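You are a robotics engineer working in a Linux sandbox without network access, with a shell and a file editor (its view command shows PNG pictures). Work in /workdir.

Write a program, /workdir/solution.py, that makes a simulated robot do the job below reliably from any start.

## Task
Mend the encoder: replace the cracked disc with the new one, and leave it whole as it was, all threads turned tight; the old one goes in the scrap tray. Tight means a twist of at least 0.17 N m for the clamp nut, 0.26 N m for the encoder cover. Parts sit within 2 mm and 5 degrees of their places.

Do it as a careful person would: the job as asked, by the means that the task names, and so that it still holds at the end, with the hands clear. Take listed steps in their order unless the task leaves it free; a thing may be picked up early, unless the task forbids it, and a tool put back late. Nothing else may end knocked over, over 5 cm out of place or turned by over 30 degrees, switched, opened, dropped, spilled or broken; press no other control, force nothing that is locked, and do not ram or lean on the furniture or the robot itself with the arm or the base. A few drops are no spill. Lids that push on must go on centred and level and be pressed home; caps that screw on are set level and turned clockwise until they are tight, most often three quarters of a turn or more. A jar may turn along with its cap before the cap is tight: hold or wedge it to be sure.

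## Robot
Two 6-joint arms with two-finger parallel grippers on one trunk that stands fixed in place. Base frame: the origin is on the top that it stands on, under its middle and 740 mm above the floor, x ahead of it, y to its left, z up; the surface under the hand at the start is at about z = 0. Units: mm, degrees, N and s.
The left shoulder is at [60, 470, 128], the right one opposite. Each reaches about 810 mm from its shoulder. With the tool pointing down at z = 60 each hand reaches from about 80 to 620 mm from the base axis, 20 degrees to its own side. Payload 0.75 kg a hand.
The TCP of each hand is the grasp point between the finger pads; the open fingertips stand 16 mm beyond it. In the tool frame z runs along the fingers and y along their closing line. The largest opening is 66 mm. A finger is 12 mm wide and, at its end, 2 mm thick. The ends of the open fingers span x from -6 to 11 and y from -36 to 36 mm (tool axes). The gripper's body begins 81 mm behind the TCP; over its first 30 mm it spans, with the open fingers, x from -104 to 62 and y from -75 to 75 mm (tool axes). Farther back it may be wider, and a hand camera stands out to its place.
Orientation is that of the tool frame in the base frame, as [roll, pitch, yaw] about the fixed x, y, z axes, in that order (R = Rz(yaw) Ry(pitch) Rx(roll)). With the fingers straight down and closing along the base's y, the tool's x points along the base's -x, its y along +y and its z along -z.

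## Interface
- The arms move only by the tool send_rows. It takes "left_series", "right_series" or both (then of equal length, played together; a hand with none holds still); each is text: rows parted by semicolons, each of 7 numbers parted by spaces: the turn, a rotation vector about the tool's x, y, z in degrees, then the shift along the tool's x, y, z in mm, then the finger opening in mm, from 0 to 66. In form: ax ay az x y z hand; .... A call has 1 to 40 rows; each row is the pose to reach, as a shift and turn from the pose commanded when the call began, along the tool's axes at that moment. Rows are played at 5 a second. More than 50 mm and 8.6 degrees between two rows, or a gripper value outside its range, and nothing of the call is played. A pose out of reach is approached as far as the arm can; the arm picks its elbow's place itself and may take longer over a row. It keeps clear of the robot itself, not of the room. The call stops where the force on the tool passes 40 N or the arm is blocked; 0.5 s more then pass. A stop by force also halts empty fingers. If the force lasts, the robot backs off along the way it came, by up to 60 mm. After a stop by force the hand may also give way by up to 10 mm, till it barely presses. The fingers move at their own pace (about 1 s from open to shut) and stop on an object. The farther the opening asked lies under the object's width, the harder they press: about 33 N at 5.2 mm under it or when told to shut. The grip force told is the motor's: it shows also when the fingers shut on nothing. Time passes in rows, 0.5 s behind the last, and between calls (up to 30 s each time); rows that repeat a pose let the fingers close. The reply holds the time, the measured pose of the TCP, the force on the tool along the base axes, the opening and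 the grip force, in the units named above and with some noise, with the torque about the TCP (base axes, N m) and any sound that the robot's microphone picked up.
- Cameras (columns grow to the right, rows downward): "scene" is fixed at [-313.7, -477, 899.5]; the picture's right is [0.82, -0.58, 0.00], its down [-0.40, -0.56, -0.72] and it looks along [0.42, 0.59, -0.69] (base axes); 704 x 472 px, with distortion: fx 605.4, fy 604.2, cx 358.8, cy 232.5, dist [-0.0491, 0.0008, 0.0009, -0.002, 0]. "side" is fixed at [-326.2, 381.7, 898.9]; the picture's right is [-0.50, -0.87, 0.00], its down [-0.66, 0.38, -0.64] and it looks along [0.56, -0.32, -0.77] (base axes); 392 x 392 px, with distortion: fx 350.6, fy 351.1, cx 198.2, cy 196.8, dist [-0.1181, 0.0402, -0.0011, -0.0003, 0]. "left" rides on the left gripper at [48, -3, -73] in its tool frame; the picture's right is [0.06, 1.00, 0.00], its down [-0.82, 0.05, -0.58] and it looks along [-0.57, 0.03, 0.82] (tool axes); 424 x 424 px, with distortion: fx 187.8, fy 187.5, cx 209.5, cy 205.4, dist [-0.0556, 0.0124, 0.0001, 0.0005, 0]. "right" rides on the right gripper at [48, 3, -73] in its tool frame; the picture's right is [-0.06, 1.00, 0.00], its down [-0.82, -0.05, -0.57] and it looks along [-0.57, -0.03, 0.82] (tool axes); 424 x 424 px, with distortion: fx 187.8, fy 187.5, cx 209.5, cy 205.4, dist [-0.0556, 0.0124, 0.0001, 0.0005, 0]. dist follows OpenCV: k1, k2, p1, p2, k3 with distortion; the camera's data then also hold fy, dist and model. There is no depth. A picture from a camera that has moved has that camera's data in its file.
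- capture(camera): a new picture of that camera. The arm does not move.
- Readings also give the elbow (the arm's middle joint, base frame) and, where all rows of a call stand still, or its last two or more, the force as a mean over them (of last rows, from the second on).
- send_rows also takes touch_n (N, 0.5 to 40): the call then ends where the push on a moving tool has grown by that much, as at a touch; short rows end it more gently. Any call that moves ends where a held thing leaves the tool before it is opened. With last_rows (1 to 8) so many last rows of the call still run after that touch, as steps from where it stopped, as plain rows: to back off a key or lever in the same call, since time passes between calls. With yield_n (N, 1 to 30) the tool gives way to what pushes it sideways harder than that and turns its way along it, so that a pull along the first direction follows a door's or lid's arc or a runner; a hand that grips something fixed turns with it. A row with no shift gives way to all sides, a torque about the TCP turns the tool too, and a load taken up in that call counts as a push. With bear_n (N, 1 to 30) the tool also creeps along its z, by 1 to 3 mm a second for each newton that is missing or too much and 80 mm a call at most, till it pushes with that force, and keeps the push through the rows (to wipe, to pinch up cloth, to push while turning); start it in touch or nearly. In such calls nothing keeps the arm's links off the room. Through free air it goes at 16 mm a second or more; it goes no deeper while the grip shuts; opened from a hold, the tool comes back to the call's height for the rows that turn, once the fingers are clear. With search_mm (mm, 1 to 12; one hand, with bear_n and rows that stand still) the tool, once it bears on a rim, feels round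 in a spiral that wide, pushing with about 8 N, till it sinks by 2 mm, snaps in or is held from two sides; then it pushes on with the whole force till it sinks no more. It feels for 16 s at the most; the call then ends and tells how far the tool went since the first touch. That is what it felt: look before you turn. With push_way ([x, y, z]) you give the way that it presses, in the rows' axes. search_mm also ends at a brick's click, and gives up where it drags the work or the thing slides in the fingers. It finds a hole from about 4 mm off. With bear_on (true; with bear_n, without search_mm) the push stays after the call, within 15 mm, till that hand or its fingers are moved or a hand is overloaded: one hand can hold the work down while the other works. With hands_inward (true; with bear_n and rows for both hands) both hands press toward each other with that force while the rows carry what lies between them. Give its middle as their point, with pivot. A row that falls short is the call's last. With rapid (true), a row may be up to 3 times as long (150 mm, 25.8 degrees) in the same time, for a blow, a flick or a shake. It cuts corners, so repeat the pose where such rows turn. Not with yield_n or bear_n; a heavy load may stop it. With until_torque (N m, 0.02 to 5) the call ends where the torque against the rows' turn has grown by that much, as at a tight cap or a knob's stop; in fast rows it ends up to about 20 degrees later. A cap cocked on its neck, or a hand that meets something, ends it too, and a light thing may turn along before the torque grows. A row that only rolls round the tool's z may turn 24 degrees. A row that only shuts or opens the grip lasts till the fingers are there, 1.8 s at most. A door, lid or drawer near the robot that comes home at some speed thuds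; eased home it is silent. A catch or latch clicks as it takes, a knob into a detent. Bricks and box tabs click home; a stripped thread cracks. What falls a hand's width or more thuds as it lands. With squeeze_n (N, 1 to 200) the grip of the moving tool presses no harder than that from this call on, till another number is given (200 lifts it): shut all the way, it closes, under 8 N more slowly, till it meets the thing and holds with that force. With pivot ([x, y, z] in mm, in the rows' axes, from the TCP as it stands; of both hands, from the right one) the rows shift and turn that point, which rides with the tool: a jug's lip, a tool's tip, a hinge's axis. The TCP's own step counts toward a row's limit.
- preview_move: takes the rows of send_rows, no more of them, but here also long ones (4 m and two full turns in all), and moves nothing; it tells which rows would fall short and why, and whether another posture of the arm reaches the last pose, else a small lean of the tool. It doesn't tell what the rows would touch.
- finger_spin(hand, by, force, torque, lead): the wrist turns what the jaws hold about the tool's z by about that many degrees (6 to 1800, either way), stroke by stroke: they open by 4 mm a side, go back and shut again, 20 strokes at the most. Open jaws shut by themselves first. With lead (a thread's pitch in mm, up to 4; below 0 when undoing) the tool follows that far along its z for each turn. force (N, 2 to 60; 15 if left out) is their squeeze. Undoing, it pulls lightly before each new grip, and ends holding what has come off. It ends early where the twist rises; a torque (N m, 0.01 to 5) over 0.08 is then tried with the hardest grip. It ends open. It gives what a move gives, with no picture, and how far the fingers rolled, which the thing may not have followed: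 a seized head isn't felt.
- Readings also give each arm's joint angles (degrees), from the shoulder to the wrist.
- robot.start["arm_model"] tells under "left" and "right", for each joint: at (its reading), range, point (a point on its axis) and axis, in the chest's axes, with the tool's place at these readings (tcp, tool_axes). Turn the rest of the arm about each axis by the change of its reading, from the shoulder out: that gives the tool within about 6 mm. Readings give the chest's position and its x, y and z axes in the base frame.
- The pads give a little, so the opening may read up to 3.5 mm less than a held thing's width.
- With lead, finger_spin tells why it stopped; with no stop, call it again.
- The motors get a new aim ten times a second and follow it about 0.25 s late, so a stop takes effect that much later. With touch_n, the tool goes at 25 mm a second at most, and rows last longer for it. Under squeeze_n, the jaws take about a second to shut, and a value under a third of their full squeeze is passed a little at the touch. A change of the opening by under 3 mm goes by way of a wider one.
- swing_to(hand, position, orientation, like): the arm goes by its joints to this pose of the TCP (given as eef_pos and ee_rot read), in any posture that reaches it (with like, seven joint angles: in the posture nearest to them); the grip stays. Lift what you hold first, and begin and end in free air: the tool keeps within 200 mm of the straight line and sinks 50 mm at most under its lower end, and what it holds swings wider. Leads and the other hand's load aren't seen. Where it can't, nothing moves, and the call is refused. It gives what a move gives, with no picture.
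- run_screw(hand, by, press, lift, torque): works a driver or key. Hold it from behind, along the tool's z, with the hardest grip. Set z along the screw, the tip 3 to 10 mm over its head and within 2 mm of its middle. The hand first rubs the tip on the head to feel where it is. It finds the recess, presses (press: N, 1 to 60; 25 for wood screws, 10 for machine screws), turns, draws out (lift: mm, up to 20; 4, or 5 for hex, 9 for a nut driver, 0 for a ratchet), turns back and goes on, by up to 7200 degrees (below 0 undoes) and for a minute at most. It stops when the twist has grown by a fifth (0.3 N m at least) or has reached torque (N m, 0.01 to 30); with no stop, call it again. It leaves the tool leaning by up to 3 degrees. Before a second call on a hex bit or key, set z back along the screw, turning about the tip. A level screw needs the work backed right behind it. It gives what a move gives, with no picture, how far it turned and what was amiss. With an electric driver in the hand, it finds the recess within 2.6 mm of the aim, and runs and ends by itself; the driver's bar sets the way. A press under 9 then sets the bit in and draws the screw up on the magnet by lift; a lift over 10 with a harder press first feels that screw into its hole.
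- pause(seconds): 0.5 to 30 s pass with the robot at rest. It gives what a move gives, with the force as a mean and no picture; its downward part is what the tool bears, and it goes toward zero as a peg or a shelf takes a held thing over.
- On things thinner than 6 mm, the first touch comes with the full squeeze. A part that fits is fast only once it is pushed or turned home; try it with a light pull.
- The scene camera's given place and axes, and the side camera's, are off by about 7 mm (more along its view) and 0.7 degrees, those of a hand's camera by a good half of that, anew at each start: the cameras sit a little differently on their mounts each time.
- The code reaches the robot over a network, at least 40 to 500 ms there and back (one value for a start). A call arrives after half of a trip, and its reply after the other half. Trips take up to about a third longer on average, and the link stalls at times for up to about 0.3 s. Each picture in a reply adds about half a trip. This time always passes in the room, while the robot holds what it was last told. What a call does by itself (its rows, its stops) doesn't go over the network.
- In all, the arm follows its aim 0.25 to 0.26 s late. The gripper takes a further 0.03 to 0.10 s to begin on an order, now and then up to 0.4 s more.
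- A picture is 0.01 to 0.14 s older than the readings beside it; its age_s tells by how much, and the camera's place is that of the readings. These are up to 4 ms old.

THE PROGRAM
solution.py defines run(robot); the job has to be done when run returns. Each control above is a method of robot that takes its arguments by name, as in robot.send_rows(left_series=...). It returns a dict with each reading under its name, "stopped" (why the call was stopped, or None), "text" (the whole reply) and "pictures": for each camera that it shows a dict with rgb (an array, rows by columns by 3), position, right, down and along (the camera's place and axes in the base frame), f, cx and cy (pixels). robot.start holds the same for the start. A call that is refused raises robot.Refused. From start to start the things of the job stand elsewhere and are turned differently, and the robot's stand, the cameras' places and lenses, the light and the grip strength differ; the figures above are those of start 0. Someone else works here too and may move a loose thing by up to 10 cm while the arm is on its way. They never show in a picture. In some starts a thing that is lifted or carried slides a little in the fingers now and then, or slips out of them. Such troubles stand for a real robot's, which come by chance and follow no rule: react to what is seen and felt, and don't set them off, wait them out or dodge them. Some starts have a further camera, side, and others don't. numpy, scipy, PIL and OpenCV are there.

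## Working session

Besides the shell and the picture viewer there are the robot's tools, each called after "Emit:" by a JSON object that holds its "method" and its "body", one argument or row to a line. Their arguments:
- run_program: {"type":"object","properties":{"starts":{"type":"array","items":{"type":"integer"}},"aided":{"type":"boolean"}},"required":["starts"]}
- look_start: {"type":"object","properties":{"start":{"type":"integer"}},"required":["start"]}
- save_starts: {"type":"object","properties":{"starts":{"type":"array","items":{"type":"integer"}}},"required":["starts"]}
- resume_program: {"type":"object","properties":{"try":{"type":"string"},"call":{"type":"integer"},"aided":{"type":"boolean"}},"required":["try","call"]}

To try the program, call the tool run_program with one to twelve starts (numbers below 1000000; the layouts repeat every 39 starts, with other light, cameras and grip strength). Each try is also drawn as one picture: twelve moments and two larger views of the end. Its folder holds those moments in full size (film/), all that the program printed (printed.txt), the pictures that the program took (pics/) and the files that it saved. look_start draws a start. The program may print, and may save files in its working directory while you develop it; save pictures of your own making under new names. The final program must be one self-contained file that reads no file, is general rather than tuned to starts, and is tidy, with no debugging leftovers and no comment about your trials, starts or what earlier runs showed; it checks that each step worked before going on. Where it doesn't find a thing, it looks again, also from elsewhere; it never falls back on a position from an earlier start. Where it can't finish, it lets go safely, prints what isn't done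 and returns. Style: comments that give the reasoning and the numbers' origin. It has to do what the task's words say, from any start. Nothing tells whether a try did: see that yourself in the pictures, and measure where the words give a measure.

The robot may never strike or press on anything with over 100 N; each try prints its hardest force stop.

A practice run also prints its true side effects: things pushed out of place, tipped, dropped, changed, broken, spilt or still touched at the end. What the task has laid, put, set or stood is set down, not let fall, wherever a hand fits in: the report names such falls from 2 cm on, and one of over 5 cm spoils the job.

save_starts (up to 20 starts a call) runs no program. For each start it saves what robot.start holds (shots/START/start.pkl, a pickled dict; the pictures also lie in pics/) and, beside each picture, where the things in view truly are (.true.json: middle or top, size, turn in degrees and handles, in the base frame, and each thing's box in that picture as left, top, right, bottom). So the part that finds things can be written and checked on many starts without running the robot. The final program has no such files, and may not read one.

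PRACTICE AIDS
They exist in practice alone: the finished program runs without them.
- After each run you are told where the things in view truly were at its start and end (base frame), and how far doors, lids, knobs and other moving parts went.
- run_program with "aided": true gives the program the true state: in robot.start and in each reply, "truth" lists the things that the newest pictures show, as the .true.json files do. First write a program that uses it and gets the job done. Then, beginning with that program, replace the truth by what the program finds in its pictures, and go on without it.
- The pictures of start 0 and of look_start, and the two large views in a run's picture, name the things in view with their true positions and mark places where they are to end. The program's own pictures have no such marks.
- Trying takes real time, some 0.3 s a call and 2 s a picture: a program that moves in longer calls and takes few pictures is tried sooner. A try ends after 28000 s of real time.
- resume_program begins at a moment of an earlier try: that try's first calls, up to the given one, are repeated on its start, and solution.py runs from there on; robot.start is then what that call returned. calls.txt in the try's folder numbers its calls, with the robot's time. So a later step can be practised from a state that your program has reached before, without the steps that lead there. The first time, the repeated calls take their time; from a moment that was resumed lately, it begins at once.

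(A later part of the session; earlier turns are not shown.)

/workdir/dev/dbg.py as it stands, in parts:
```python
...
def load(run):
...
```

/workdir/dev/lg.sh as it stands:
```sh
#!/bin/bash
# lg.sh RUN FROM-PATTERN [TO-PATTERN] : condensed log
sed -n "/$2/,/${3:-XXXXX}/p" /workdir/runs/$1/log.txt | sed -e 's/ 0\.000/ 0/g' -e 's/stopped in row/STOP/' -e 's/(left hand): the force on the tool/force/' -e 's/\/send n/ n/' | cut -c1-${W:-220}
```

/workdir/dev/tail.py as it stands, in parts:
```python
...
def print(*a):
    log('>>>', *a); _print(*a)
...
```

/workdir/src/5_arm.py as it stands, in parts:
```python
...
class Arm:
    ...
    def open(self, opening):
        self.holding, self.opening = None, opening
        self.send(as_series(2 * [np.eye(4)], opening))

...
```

```bash
cd /workdir && for r in 021_start5 020_start0 021_start2; do echo == $r; grep -A7 "lower/go/send.*0.000\] {'touch_n'" runs/$r/log.txt | grep -E "lower/go|truth (new disc|clamp|encoder cover)|Mishap" | sed -e 's/stopped in row/STOP/' -e 's/(left hand): the force.*//' | cut -c1-190 | tail -22; done; python - <<'E'
import json
t=json.load(open('/workdir/shots/0/pics/000_scene.true.json')) 
for x in (t['things'] if isinstance(t,dict) else t): print({k:v for k,v in x.items() if k!='box'})
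E
```

```text
== 021_start5
c58 t96.2 lower/go/send n25 [-0.297 -0.358 0.023 3.299 -0.542 59.648 0.000] {'touch_n': 8} [201.0, 278.9, 49.3] q6 -1.4 F [1.2, -1.1, -0.1] Mz -0.05 w 47.2 31.8 STOP 20 
c59 t97.4 lower/go/send n8 [-0.080 -0.195 0.114 1.312 -0.239 15.456 0.000] {'touch_n': 8} [201.0, 279.2, 49.2] q6 -1.4 F [-0.7, -0.4, -0.1] Mz -0.01 w 47.2 32.0 STOP 3 
c133 t228.6 lower/go/send n24 [0.206 0.592 -0.623 5.928 2.292 64.388 0.000] {'touch_n': 8} [141.0, 14.4, 22.2] q6 -15.7 F [-0.3, 2.7, 0.6] Mz -0.02 w 23.8 32.0 STOP 18 
   truth clamp nut [147.0, 19.0, 10.0] tilt 2 yaw -31.0
c134 t230.2 lower/go/send n8 [-0.165 -1.415 0.453 -5.377 0.963 14.005 0.000] {'touch_n': 8} [141.5, 10.3, 22.2] q6 -15.8 F [-0.4, 0.3, -1.3] Mz 0.01 w 23.8 31.9 STOP 5 
c159 t269.0 lower/go/send n25 [0.872 0.814 0.498 8.244 -0.359 68.921 0.000] {'touch_n': 8} [210.4, -85.0, 26.3] q6 -1.2 F [-2.4, 7.1, -0.8] Mz 0.0 w 20.7 32.4 STOP 18 
c160 t270.9 lower/go/send n8 [0.144 -0.682 0.437 -0.554 -1.427 15.211 0.000] {'touch_n': 8} [211.2, -88.2, 26.2] q6 -1.3 F [-1.4, 3.0, 0.1] Mz -0.04 w 20.7 32.0 STOP 6 
c200 t325.1 lower/go/send n18 [0.192 1.468 0.530 7.443 -0.173 50.665 0.000] {'touch_n': 8} [173.2, 127.3, 118.1] q6 -1.9 F [-1.2, 0.1, 0.0] Mz 0.02 w 20.7 31.3 STOP 6 
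   truth new disc [175.0, 140.0, 103.0] tilt 3 yaw 32.0
c201 t326.7 lower/go/send n15 [-0.274 -0.547 0.946 1.231 -2.080 32.918 0.000] {'touch_n': 8} [172.8, 128.2, 116.9] q6 -2.0 F [-0.8, 3.2, -1.1] Mz 0.03 w 20.7 32.1 STOP 5 
   truth new disc [176.0, 139.0, 102.0] tilt 3 yaw 32.0
c202 t328.3 lower/go/send n15 [-0.092 -0.755 0.367 0.146 0.286 31.718 0.000] {'touch_n': 8} [173.5, 127.0, 116.4] q6 -2.0 F [-0.2, 0.6, 1.0] Mz -0.06 w 20.7 31.8 STOP 5 
>>> Mishap: the new disc didn't slide on.
   truth new disc [176.0, 139.0, 151.0] tilt 2 yaw 31.0
   truth new disc [176.0, 138.0, 162.0] tilt 2 yaw 32.0
c231 t361.0 lower/go/send n17 [0.033 0.729 0.419 5.746 -0.679 45.090 0.000] {'touch_n': 8} [172.2, 128.7, 90.7] q6 -2.2 F [-0.3, 0.4, -2.3] Mz 0.02 w 20.7 31.6 STOP 15 
c232 t362.4 lower/go/send n4 [-0.231 0.024 -0.243 -0.239 2.730 4.718 0.000] {'touch_n': 8} [172.4, 128.8, 90.6] q6 -2.5 F [-0.8, 1.7, 4.0] Mz 0.04 w 20.7 31.9  
   truth new disc [175.0, 140.0, 76.0] tilt 0 yaw 32.0
c264 t403.9 lower/go/send n9 [-0.647 -0.741 -0.174 -0.275 -2.589 22.555 0.000] {'touch_n': 8} [171.0, 132.7, 109.2] q6 150.1 F [-0.5, -0.2, 0.1] Mz 0.01 w 23.4 31.9 STOP 8 
c265 t405.2 lower/go/send n4 [0.054 0.239 0.753 1.968 3.711 4.906 0.000] {'touch_n': 8} [171.0, 132.7, 109.2] q6 150.1 F [-0.1, 0.0, 0.3] Mz -0.03 w 23.4 32.0 STOP 3 
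c366 t567.9 lower/go/send n7 [-0.384 -0.099 0.018 -2.214 0.122 17.725 0.000] {'touch_n': 8} [171.6, 134.3, 108.6] q6 147.2 F [0.2, 0.5, -3.4] Mz 0.01 w 47.2 32.1 STOP 5 
c367 t569.1 lower/go/send n4 [0.037 0.329 0.411 1.018 4.076 4.897 0.000] {'touch_n': 8} [171.6, 134.3, 108.6] q6 147.2 F [-0.3, 1.2, -3.6] Mz -0.02 w 47.2 32.2 STOP 3 
== 020_start0
c64 t115.2 lower/go/send n16 [0.261 1.453 1.031 6.170 -3.334 45.303 0.000] {'touch_n': 8} [29.4, 169.8, 49.6] q6 -2.9 F [0.1, 0.9, -0.2] Mz -0.05 w 47.1 33.3 STOP 12 
c65 t116.7 lower/go/send n7 [-0.147 0.031 0.365 1.210 -0.538 12.920 0.000] {'touch_n': 8} [29.4, 169.7, 49.6] q6 -2.9 F [0.5, -2.2, -0.2] Mz -0.01 w 47.1 33.1 STOP 3 
c140 t261.2 lower/go/send n16 [0.042 0.526 0.712 4.711 -3.643 39.988 0.000] {'touch_n': 8} [174.5, 263.4, 16.8] q6 -3.4 F [-0.3, -1.0, 0.0] Mz 0.04 w 23.7 32.6 STOP 11 
c141 t262.6 lower/go/send n7 [-0.123 -0.715 0.332 -1.465 -1.026 13.069 0.000] {'touch_n': 8} [174.4, 264.2, 16.6] q6 -3.4 F [-0.1, 0.2, 1.2] Mz 0.0 w 23.7 33.2 STOP 3 
   truth clamp nut [172.0, 266.0, 10.0] tilt 0 yaw 3.0
c170 t308.8 lower/go/send n16 [0.044 0.963 0.143 1.770 -1.465 46.410 0.000] {'touch_n': 8} [214.9, -76.3, 25.4] q6 -3.0 F [0.2, -0.5, 0.6] Mz -0.03 w 20.7 32.9 STOP 13 
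c171 t310.8 lower/go/send n7 [0.242 -0.025 0.487 0.143 -2.705 11.038 0.000] {'touch_n': 8} [215.6, -78.3, 25.5] q6 -3.1 F [1.0, -6.2, 2.9] Mz -0.01 w 20.7 32.5 STOP 6 
c207 t369.8 lower/go/send n17 [0.331 1.420 -0.169 5.195 0.566 48.588 0.000] {'touch_n': 8} [178.6, 135.2, 90.0] q6 -3.7 F [0.2, 1.1, 1.3] Mz -0.03 w 20.7 32.5 STOP 16 
c208 t371.7 lower/go/send n4 [0.124 0.262 -0.021 -0.069 -0.245 4.621 0.000] {'touch_n': 8} [178.7, 135.2, 90.0] q6 -3.7 F [0.1, 1.1, 0.3] Mz -0.01 w 20.7 33.1 STOP 4 
c244 t424.0 lower/go/send n8 [-0.250 -0.732 -0.013 -1.144 -2.298 21.054 0.000] {'touch_n': 8} [177.4, 139.7, 111.5] q6 148.3 F [0.5, -1.9, -1.8] Mz -0.02 w 23.7 32.4 STOP 6 
   truth clamp nut [175.0, 140.0, 103.0] tilt 5 yaw 142.0
c245 t425.6 lower/go/send n4 [0.008 0.125 0.026 2.111 3.647 4.729 0.000] {'touch_n': 8} [177.2, 139.7, 111.7] q6 148.7 F [1.6, 0.9, 0.2] Mz -0.08 w 23.7 32.8  
   truth clamp nut [175.0, 140.0, 101.0] tilt 0 yaw 142.0
c377 t640.2 lower/go/send n7 [-0.010 -0.621 0.320 -3.864 0.855 15.802 0.000] {'touch_n': 8} [177.2, 139.2, 105.8] q6 146.2 F [-0.4, -0.4, 1.5] Mz -0.04 w 47.1 32.9 STOP 7 
c378 t641.7 lower/go/send n4 [-0.232 0.048 0.500 2.061 3.564 3.330 0.000] {'touch_n': 8} [177.2, 139.2, 105.8] q6 146.3 F [1.7, -0.7, 1.5] Mz -0.02 w 47.1 32.9 STOP 4 
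== 021_start2
c59 t101.0 lower/go/send n25 [-0.164 -0.326 -0.731 1.789 0.768 61.184 0.000] {'touch_n': 8} [24.4, 169.1, 47.1] q6 1.5 F [-0.6, -0.4, -2.2] Mz -0.01 w 47.2 32.9 STOP 20 
   truth encoder cover [27.0, 172.0, 28.0] tilt 0 yaw -151.0
c60 t102.3 lower/go/send n8 [0.220 -0.429 0.609 -0.616 -1.632 15.183 0.000] {'touch_n': 8} [24.2, 168.0, 47.3] q6 1.4 F [0.0, -1.2, -0.7] Mz -0.01 w 47.2 32.9 STOP 3 
c133 t237.0 lower/go/send n25 [-0.159 -1.153 0.181 -1.845 1.895 61.790 0.000] {'touch_n': 8} [195.3, 264.0, 16.9] q6 133.5 F [-1.2, 0.6, 2.0] Mz 0.03 w 23.8 32.8 STOP 20 
   truth clamp nut [197.0, 261.0, 10.0] tilt 0 yaw 146.0
c134 t238.4 lower/go/send n8 [0.213 -0.386 -0.085 0.037 -0.451 15.079 0.000] {'touch_n': 8} [197.3, 262.6, 17.2] q6 134.0 F [-0.3, 0.2, 0.0] Mz -0.03 w 23.8 32.6 STOP 3 
   truth clamp nut [197.0, 262.0, 10.0] tilt 0 yaw 146.0
{'name': 'new disc', 'centre': [169.0, 338.0, 8.0], 'size': [60.0, 60.0, 16.0], 'yaw': -102.0, 'tilt': 0, 'foot_top_z': [0.0, 16.0]}
{'name': 'encoder cover', 'centre': [175.0, 140.0, 82.0], 'size': [79.0, 79.0, 56.0], 'yaw': -90.0, 'tilt': 0, 'foot_top_z': [54.0, 110.0]}
{'name': 'encoder scrap', 'top': [215.0, -90.0, 4.0], 'size': [124.0, 104.0], 'yaw': -90.0}
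{'name': 'leaflet', 'centre': [388.0, 174.0, 133.0], 'size': [420.0, 193.0, 265.0], 'yaw': -88.0, 'tilt': 0, 'foot_top_z': [0.0, 265.0]}
{'name': 'disc carrier', 'centre': [102.0, 316.0, 11.0], 'size': [76.0, 76.0, 22.0], 'yaw': -82.0, 'tilt': 0, 'foot_top_z': [0.0, 22.0]}
{'name': 'card tray left back ear', 'centre': [234.0, -558.0, 2.0], 'handles': [[230.0, -536.0, 2.0]], 'moves': 'turns', 'axis': [1.0, 0.0, 0.0], 'pivot': [236.0, -585.0, 2.0], 'now': 0.0, 'shut_open': [90.0, 0.0]}
{'name': 'card tray left inner wall', 'centre': [145.0, -488.0, 2.0], 'handles': [[145.0, -468.0, 2.0]], 'moves': 'turns', 'axis': [1.0, 0.0, 0.0], 'pivot': [145.0, -517.0, 2.0], 'now': 0.0, 'shut_open': [90.0, 0.0]}
{'name': 'card tray left wall top', 'centre': [145.0, -520.0, 2.0], 'moves': 'turns', 'axis': [1.0, 0.0, 0.0], 'pivot': [145.0, -524.0, 2.0], 'now': 0.0, 'shut_open': [90.0, 0.0]}
{'name': 'leaflet', 'centre': [474.0, -680.0, 133.0], 'size': [420.0, 193.0, 265.0], 'yaw': -90.0, 'tilt': 0, 'foot_top_z': [0.0, 265.0]}
{'name': 'card tray left outer wall', 'centre': [145.0, -552.0, 2.0], 'moves': 'turns', 'axis': [1.0, 0.0, 0.0], 'pivot': [145.0, -582.0, 2.0], 'now': 0.0, 'shut_open': [90.0, 0.0]}
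{'name': 'card tray back wall', 'centre': [236.0, -680.0, 2.0], 'moves': 'turns', 'axis': [0.0, -1.0, 0.0], 'pivot': [206.0, -680.0, 2.0], 'now': 0.0, 'shut_open': [90.0, 0.0]}
{'name': 'card tray', 'centre': [145.0, -680.0, 2.0], 'size': [196.0, 123.0, 3.0], 'yaw': -90.0, 'tilt': 0, 'foot_top_z': [0.0, 3.0]}
{'name': 'blue impeller', 'centre': [50.0, -320.0, 23.0], 'size': [56.0, 56.0, 47.0], 'yaw': -79.0, 'tilt': 0, 'foot_top_z': [0.0, 47.0]}
{'name': 'red impeller', 'centre': [320.0, -770.0, 23.0], 'size': [56.0, 56.0, 47.0], 'yaw': -90.0, 'tilt': 0, 'foot_top_z': [0.0, 47.0]}
```

```bash
cd /workdir && cp solution.py dev/solution_021.py && grep -n "^20[0-3]\b\|^ *20[0-3][ .:]" runs/021_start5/calls.txt | cut -c1-200; cat > solution.py <<'E'
def run(robot):
    def show(r):
        print(r['left_eef_pos'], r['left_ee_rot'], r['left_contact_force'], r['stopped'], r['time'])
        print([l for l in r['text'].split('\n') if not l.startswith(('left_', 'right_', 'chest', 'time', 'truth','left joints'))])
        t=r.get('truth'); t=t['things'] if isinstance(t,dict) else t
        print([(x['centre'],x['tilt']) for x in t or [] if x['name']=='new disc'])
    r=robot.send_rows(left_series='0 0 0 0 0 0 0;0 0 0 0 0 0 0', bear_n=8, search_mm=3)
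    show(r)
    r=robot.capture(camera='left'); print([(x['centre'],x['tilt']) for x in (r['truth']['things'] if isinstance(r['truth'],dict) else r['truth']) if x['name']=='new disc'])
E
```

```text
200:200 325.1 s send_rows
201:201 326.7 s send_rows
202:202 328.3 s send_rows
203:203 330.3 s send_rows
```

Emit:
{"method": "resume_program", "body": {
  "try": "runs/021_start5",
  "call": 200,
  "aided": true
}}

```text
start 5: the program ran to its end; ended at 332 s after 2 calls; force stops 0; side effects: encoder disc is still touched; picture: runs/022_start5/film.png
truly, at the start (base frame, mm): new disc middle [115.0, 226.0, 15.0], turned 73.0 degrees; encoder cover middle [175.0, 140.0, 82.0], turned -90.0 degrees; encoder scrap top [215.0, -90.0, 4.0], turned -90.0 degrees; leaflet middle [382.0, 221.0, 133.0], turned -83.0 degrees; card tray left back ear middle [234.0, -558.0, 2.0], turned to 0.0 degrees (shut 90.0, open 0.0); card tray left inner wall middle [145.0, -488.0, 2.0], turned to 0.0 degrees (shut 90.0, open 0.0); leaflet middle [474.0, -680.0, 133.0], turned -90.0 degrees; card tray left wall top middle [145.0, -520.0, 2.0], turned to 0.0 degrees (shut 90.0, open 0.0); card tray left outer wall middle [145.0, -552.0, 2.0], turned to 0.0 degrees (shut 90.0, open 0.0); card tray back wall middle [236.0, -680.0, 2.0], turned to 0.0 degrees (shut 90.0, open 0.0); card tray middle [145.0, -680.0, 2.0], turned -90.0 degrees; blue impeller middle [50.0, -320.0, 23.0], turned -79.0 degrees; disc carrier middle [56.0, 242.0, 11.0], turned -111.0 degrees; red impeller middle [320.0, -770.0, 23.0], turned -90.0 degrees
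truly, at the end (base frame, mm): new disc middle [175.0, 140.0, 76.0], turned 32.0 degrees; clamp nut middle [147.0, 19.0, 10.0], turned -31.0 degrees; encoder cover middle [203.0, 286.0, 28.0], turned -108.0 degrees; cracked disc middle [215.0, -76.0, 12.0], turned -90.0 degrees; encoder scrap top [215.0, -91.0, 4.0], turned -90.0 degrees; disc carrier middle [56.0, 242.0, 11.0], turned -111.0 degrees; leaflet middle [382.0, 221.0, 133.0], turned -83.0 degrees; scrap tray middle [215.0, -91.0, 12.0], turned -90.0 degrees; card tray left back ear middle [234.0, -558.0, 2.0], turned to 0.0 degrees (shut 90.0, open 0.0); card tray left inner wall middle [145.0, -488.0, 2.0], turned to 0.0 degrees (shut 90.0, open 0.0); leaflet middle [474.0, -680.0, 133.0], turned -90.0 degrees; card tray left wall top middle [145.0, -520.0, 2.0], turned to 0.0 degrees (shut 90.0, open 0.0); card tray left outer wall middle [145.0, -552.0, 2.0], turned to 0.0 degrees (shut 90.0, open 0.0); card tray back wall middle [236.0, -680.0, 2.0], turned to 0.0 degrees (shut 90.0, open 0.0); card tray middle [145.0, -680.0, 2.0], turned -90.0 degrees; blue impeller middle [50.0, -320.0, 23.0], turned -79.0 degrees
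truly, parts that move: card tray left back ear turns from 90 (shut) to 0 (open) degrees: 0 at the start, 0 to 0 on the way, 0 at the end; card tray left inner wall turns from 90 (shut) to 0 (open) degrees: 0 at the start, 0 to 0 on the way, 0 at the end; card tray left wall top turns from 90 (shut) to 0 (open) degrees: 0 at the start, 0 to 0 on the way, 0 at the end; card tray left outer wall turns from 90 (shut) to 0 (open) degrees: 0 at the start, 0 to 0 on the way, 0 at the end; card tray back wall turns from 90 (shut) to 0 (open) degrees: 0 at the start, 0 to 0 on the way, 0 at the end
[172.9, 127.5, 90.3] [-178.8, 0.8, 107.4] [-1.9, 1.2, 2.1] stopped in row 2 (left hand): it sank and bears again, or is held from two sides; the commanded pose is now the measured one 331.6
['the left tool went since the first touch: [-1.3, 1.0, -27.1]', 'stopped in row 2 (left hand): it sank and bears again, or is held from two sides; the commanded pose is now the measured one']
[([175.0, 140.0, 76.0], 3)]
[([175.0, 140.0, 76.0], 3)]
```

```bash
cd /workdir && grep -n "see_held DISC" runs/021_start4/log.txt | head -3 | cut -c1-160; W=170 dev/lg.sh 021_start4 '=== lift new disc' '=== put_on' | head -12;  python dev/show.py 021_start6 36 37 021_start4 44 -z 1.5 -c 3 -n
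```

```text
366:   fit p45 see_held DISC m=0.60 at [193.34 418.65 145.4 ] d [-3.78 -0.03  3.92] rot [ 0.13 -0.02  0.  ] tilt 0.5
373:   fit p46 see_held DISC m=0.54 at [180.33 147.31 143.1 ] d [ 0.39  0.05 -0.69] rot [0.48 0.21 0.  ] tilt 0.6
379:   fit p47 see_held DISC m=0.52 at [179.   144.95 109.04] d [ 0.1   0.06 -0.19] rot [-0.08  0.16 -0.  ] tilt 0.3
=== lift new disc (call 183)
   truth new disc [191.0, 416.0, 35.0] tilt 1 yaw -87.0
c184 t331.8 lift/go n7 [0.215 -1.258 0.128 -4.805 -1.896 -30.287 0]  [191.0, 411.9, 47.1] q6 1.5 F [0.6, 0.8, -2.5] Mz -0.06 w 20.9 33.0  
   truth new disc [189.0, 415.0, 160.0] tilt 18 yaw -89.0
c185 t334.3 move/go n9 [0.518 -0.470 1.502 2.335 -6.735 -128.120 0]  [187.8, 410.3, 173.2] q6 1.6 F [0.3, -0.1, -3.2] Mz 0.0 w 20.9 33.1  
      move miss [ 0.63 -1.01 -0.29] tilt 0.50 within 6.0
   fit p45 see_held DISC m=0.60 at [193.34 418.65 145.4 ] d [-3.78 -0.03  3.92] rot [ 0.13 -0.02  0.  ] tilt 0.5
      in hand [-0.78 -0.03 25.42] [0.13 0.02 0.  ]
=== put_on new disc (call 186)
```

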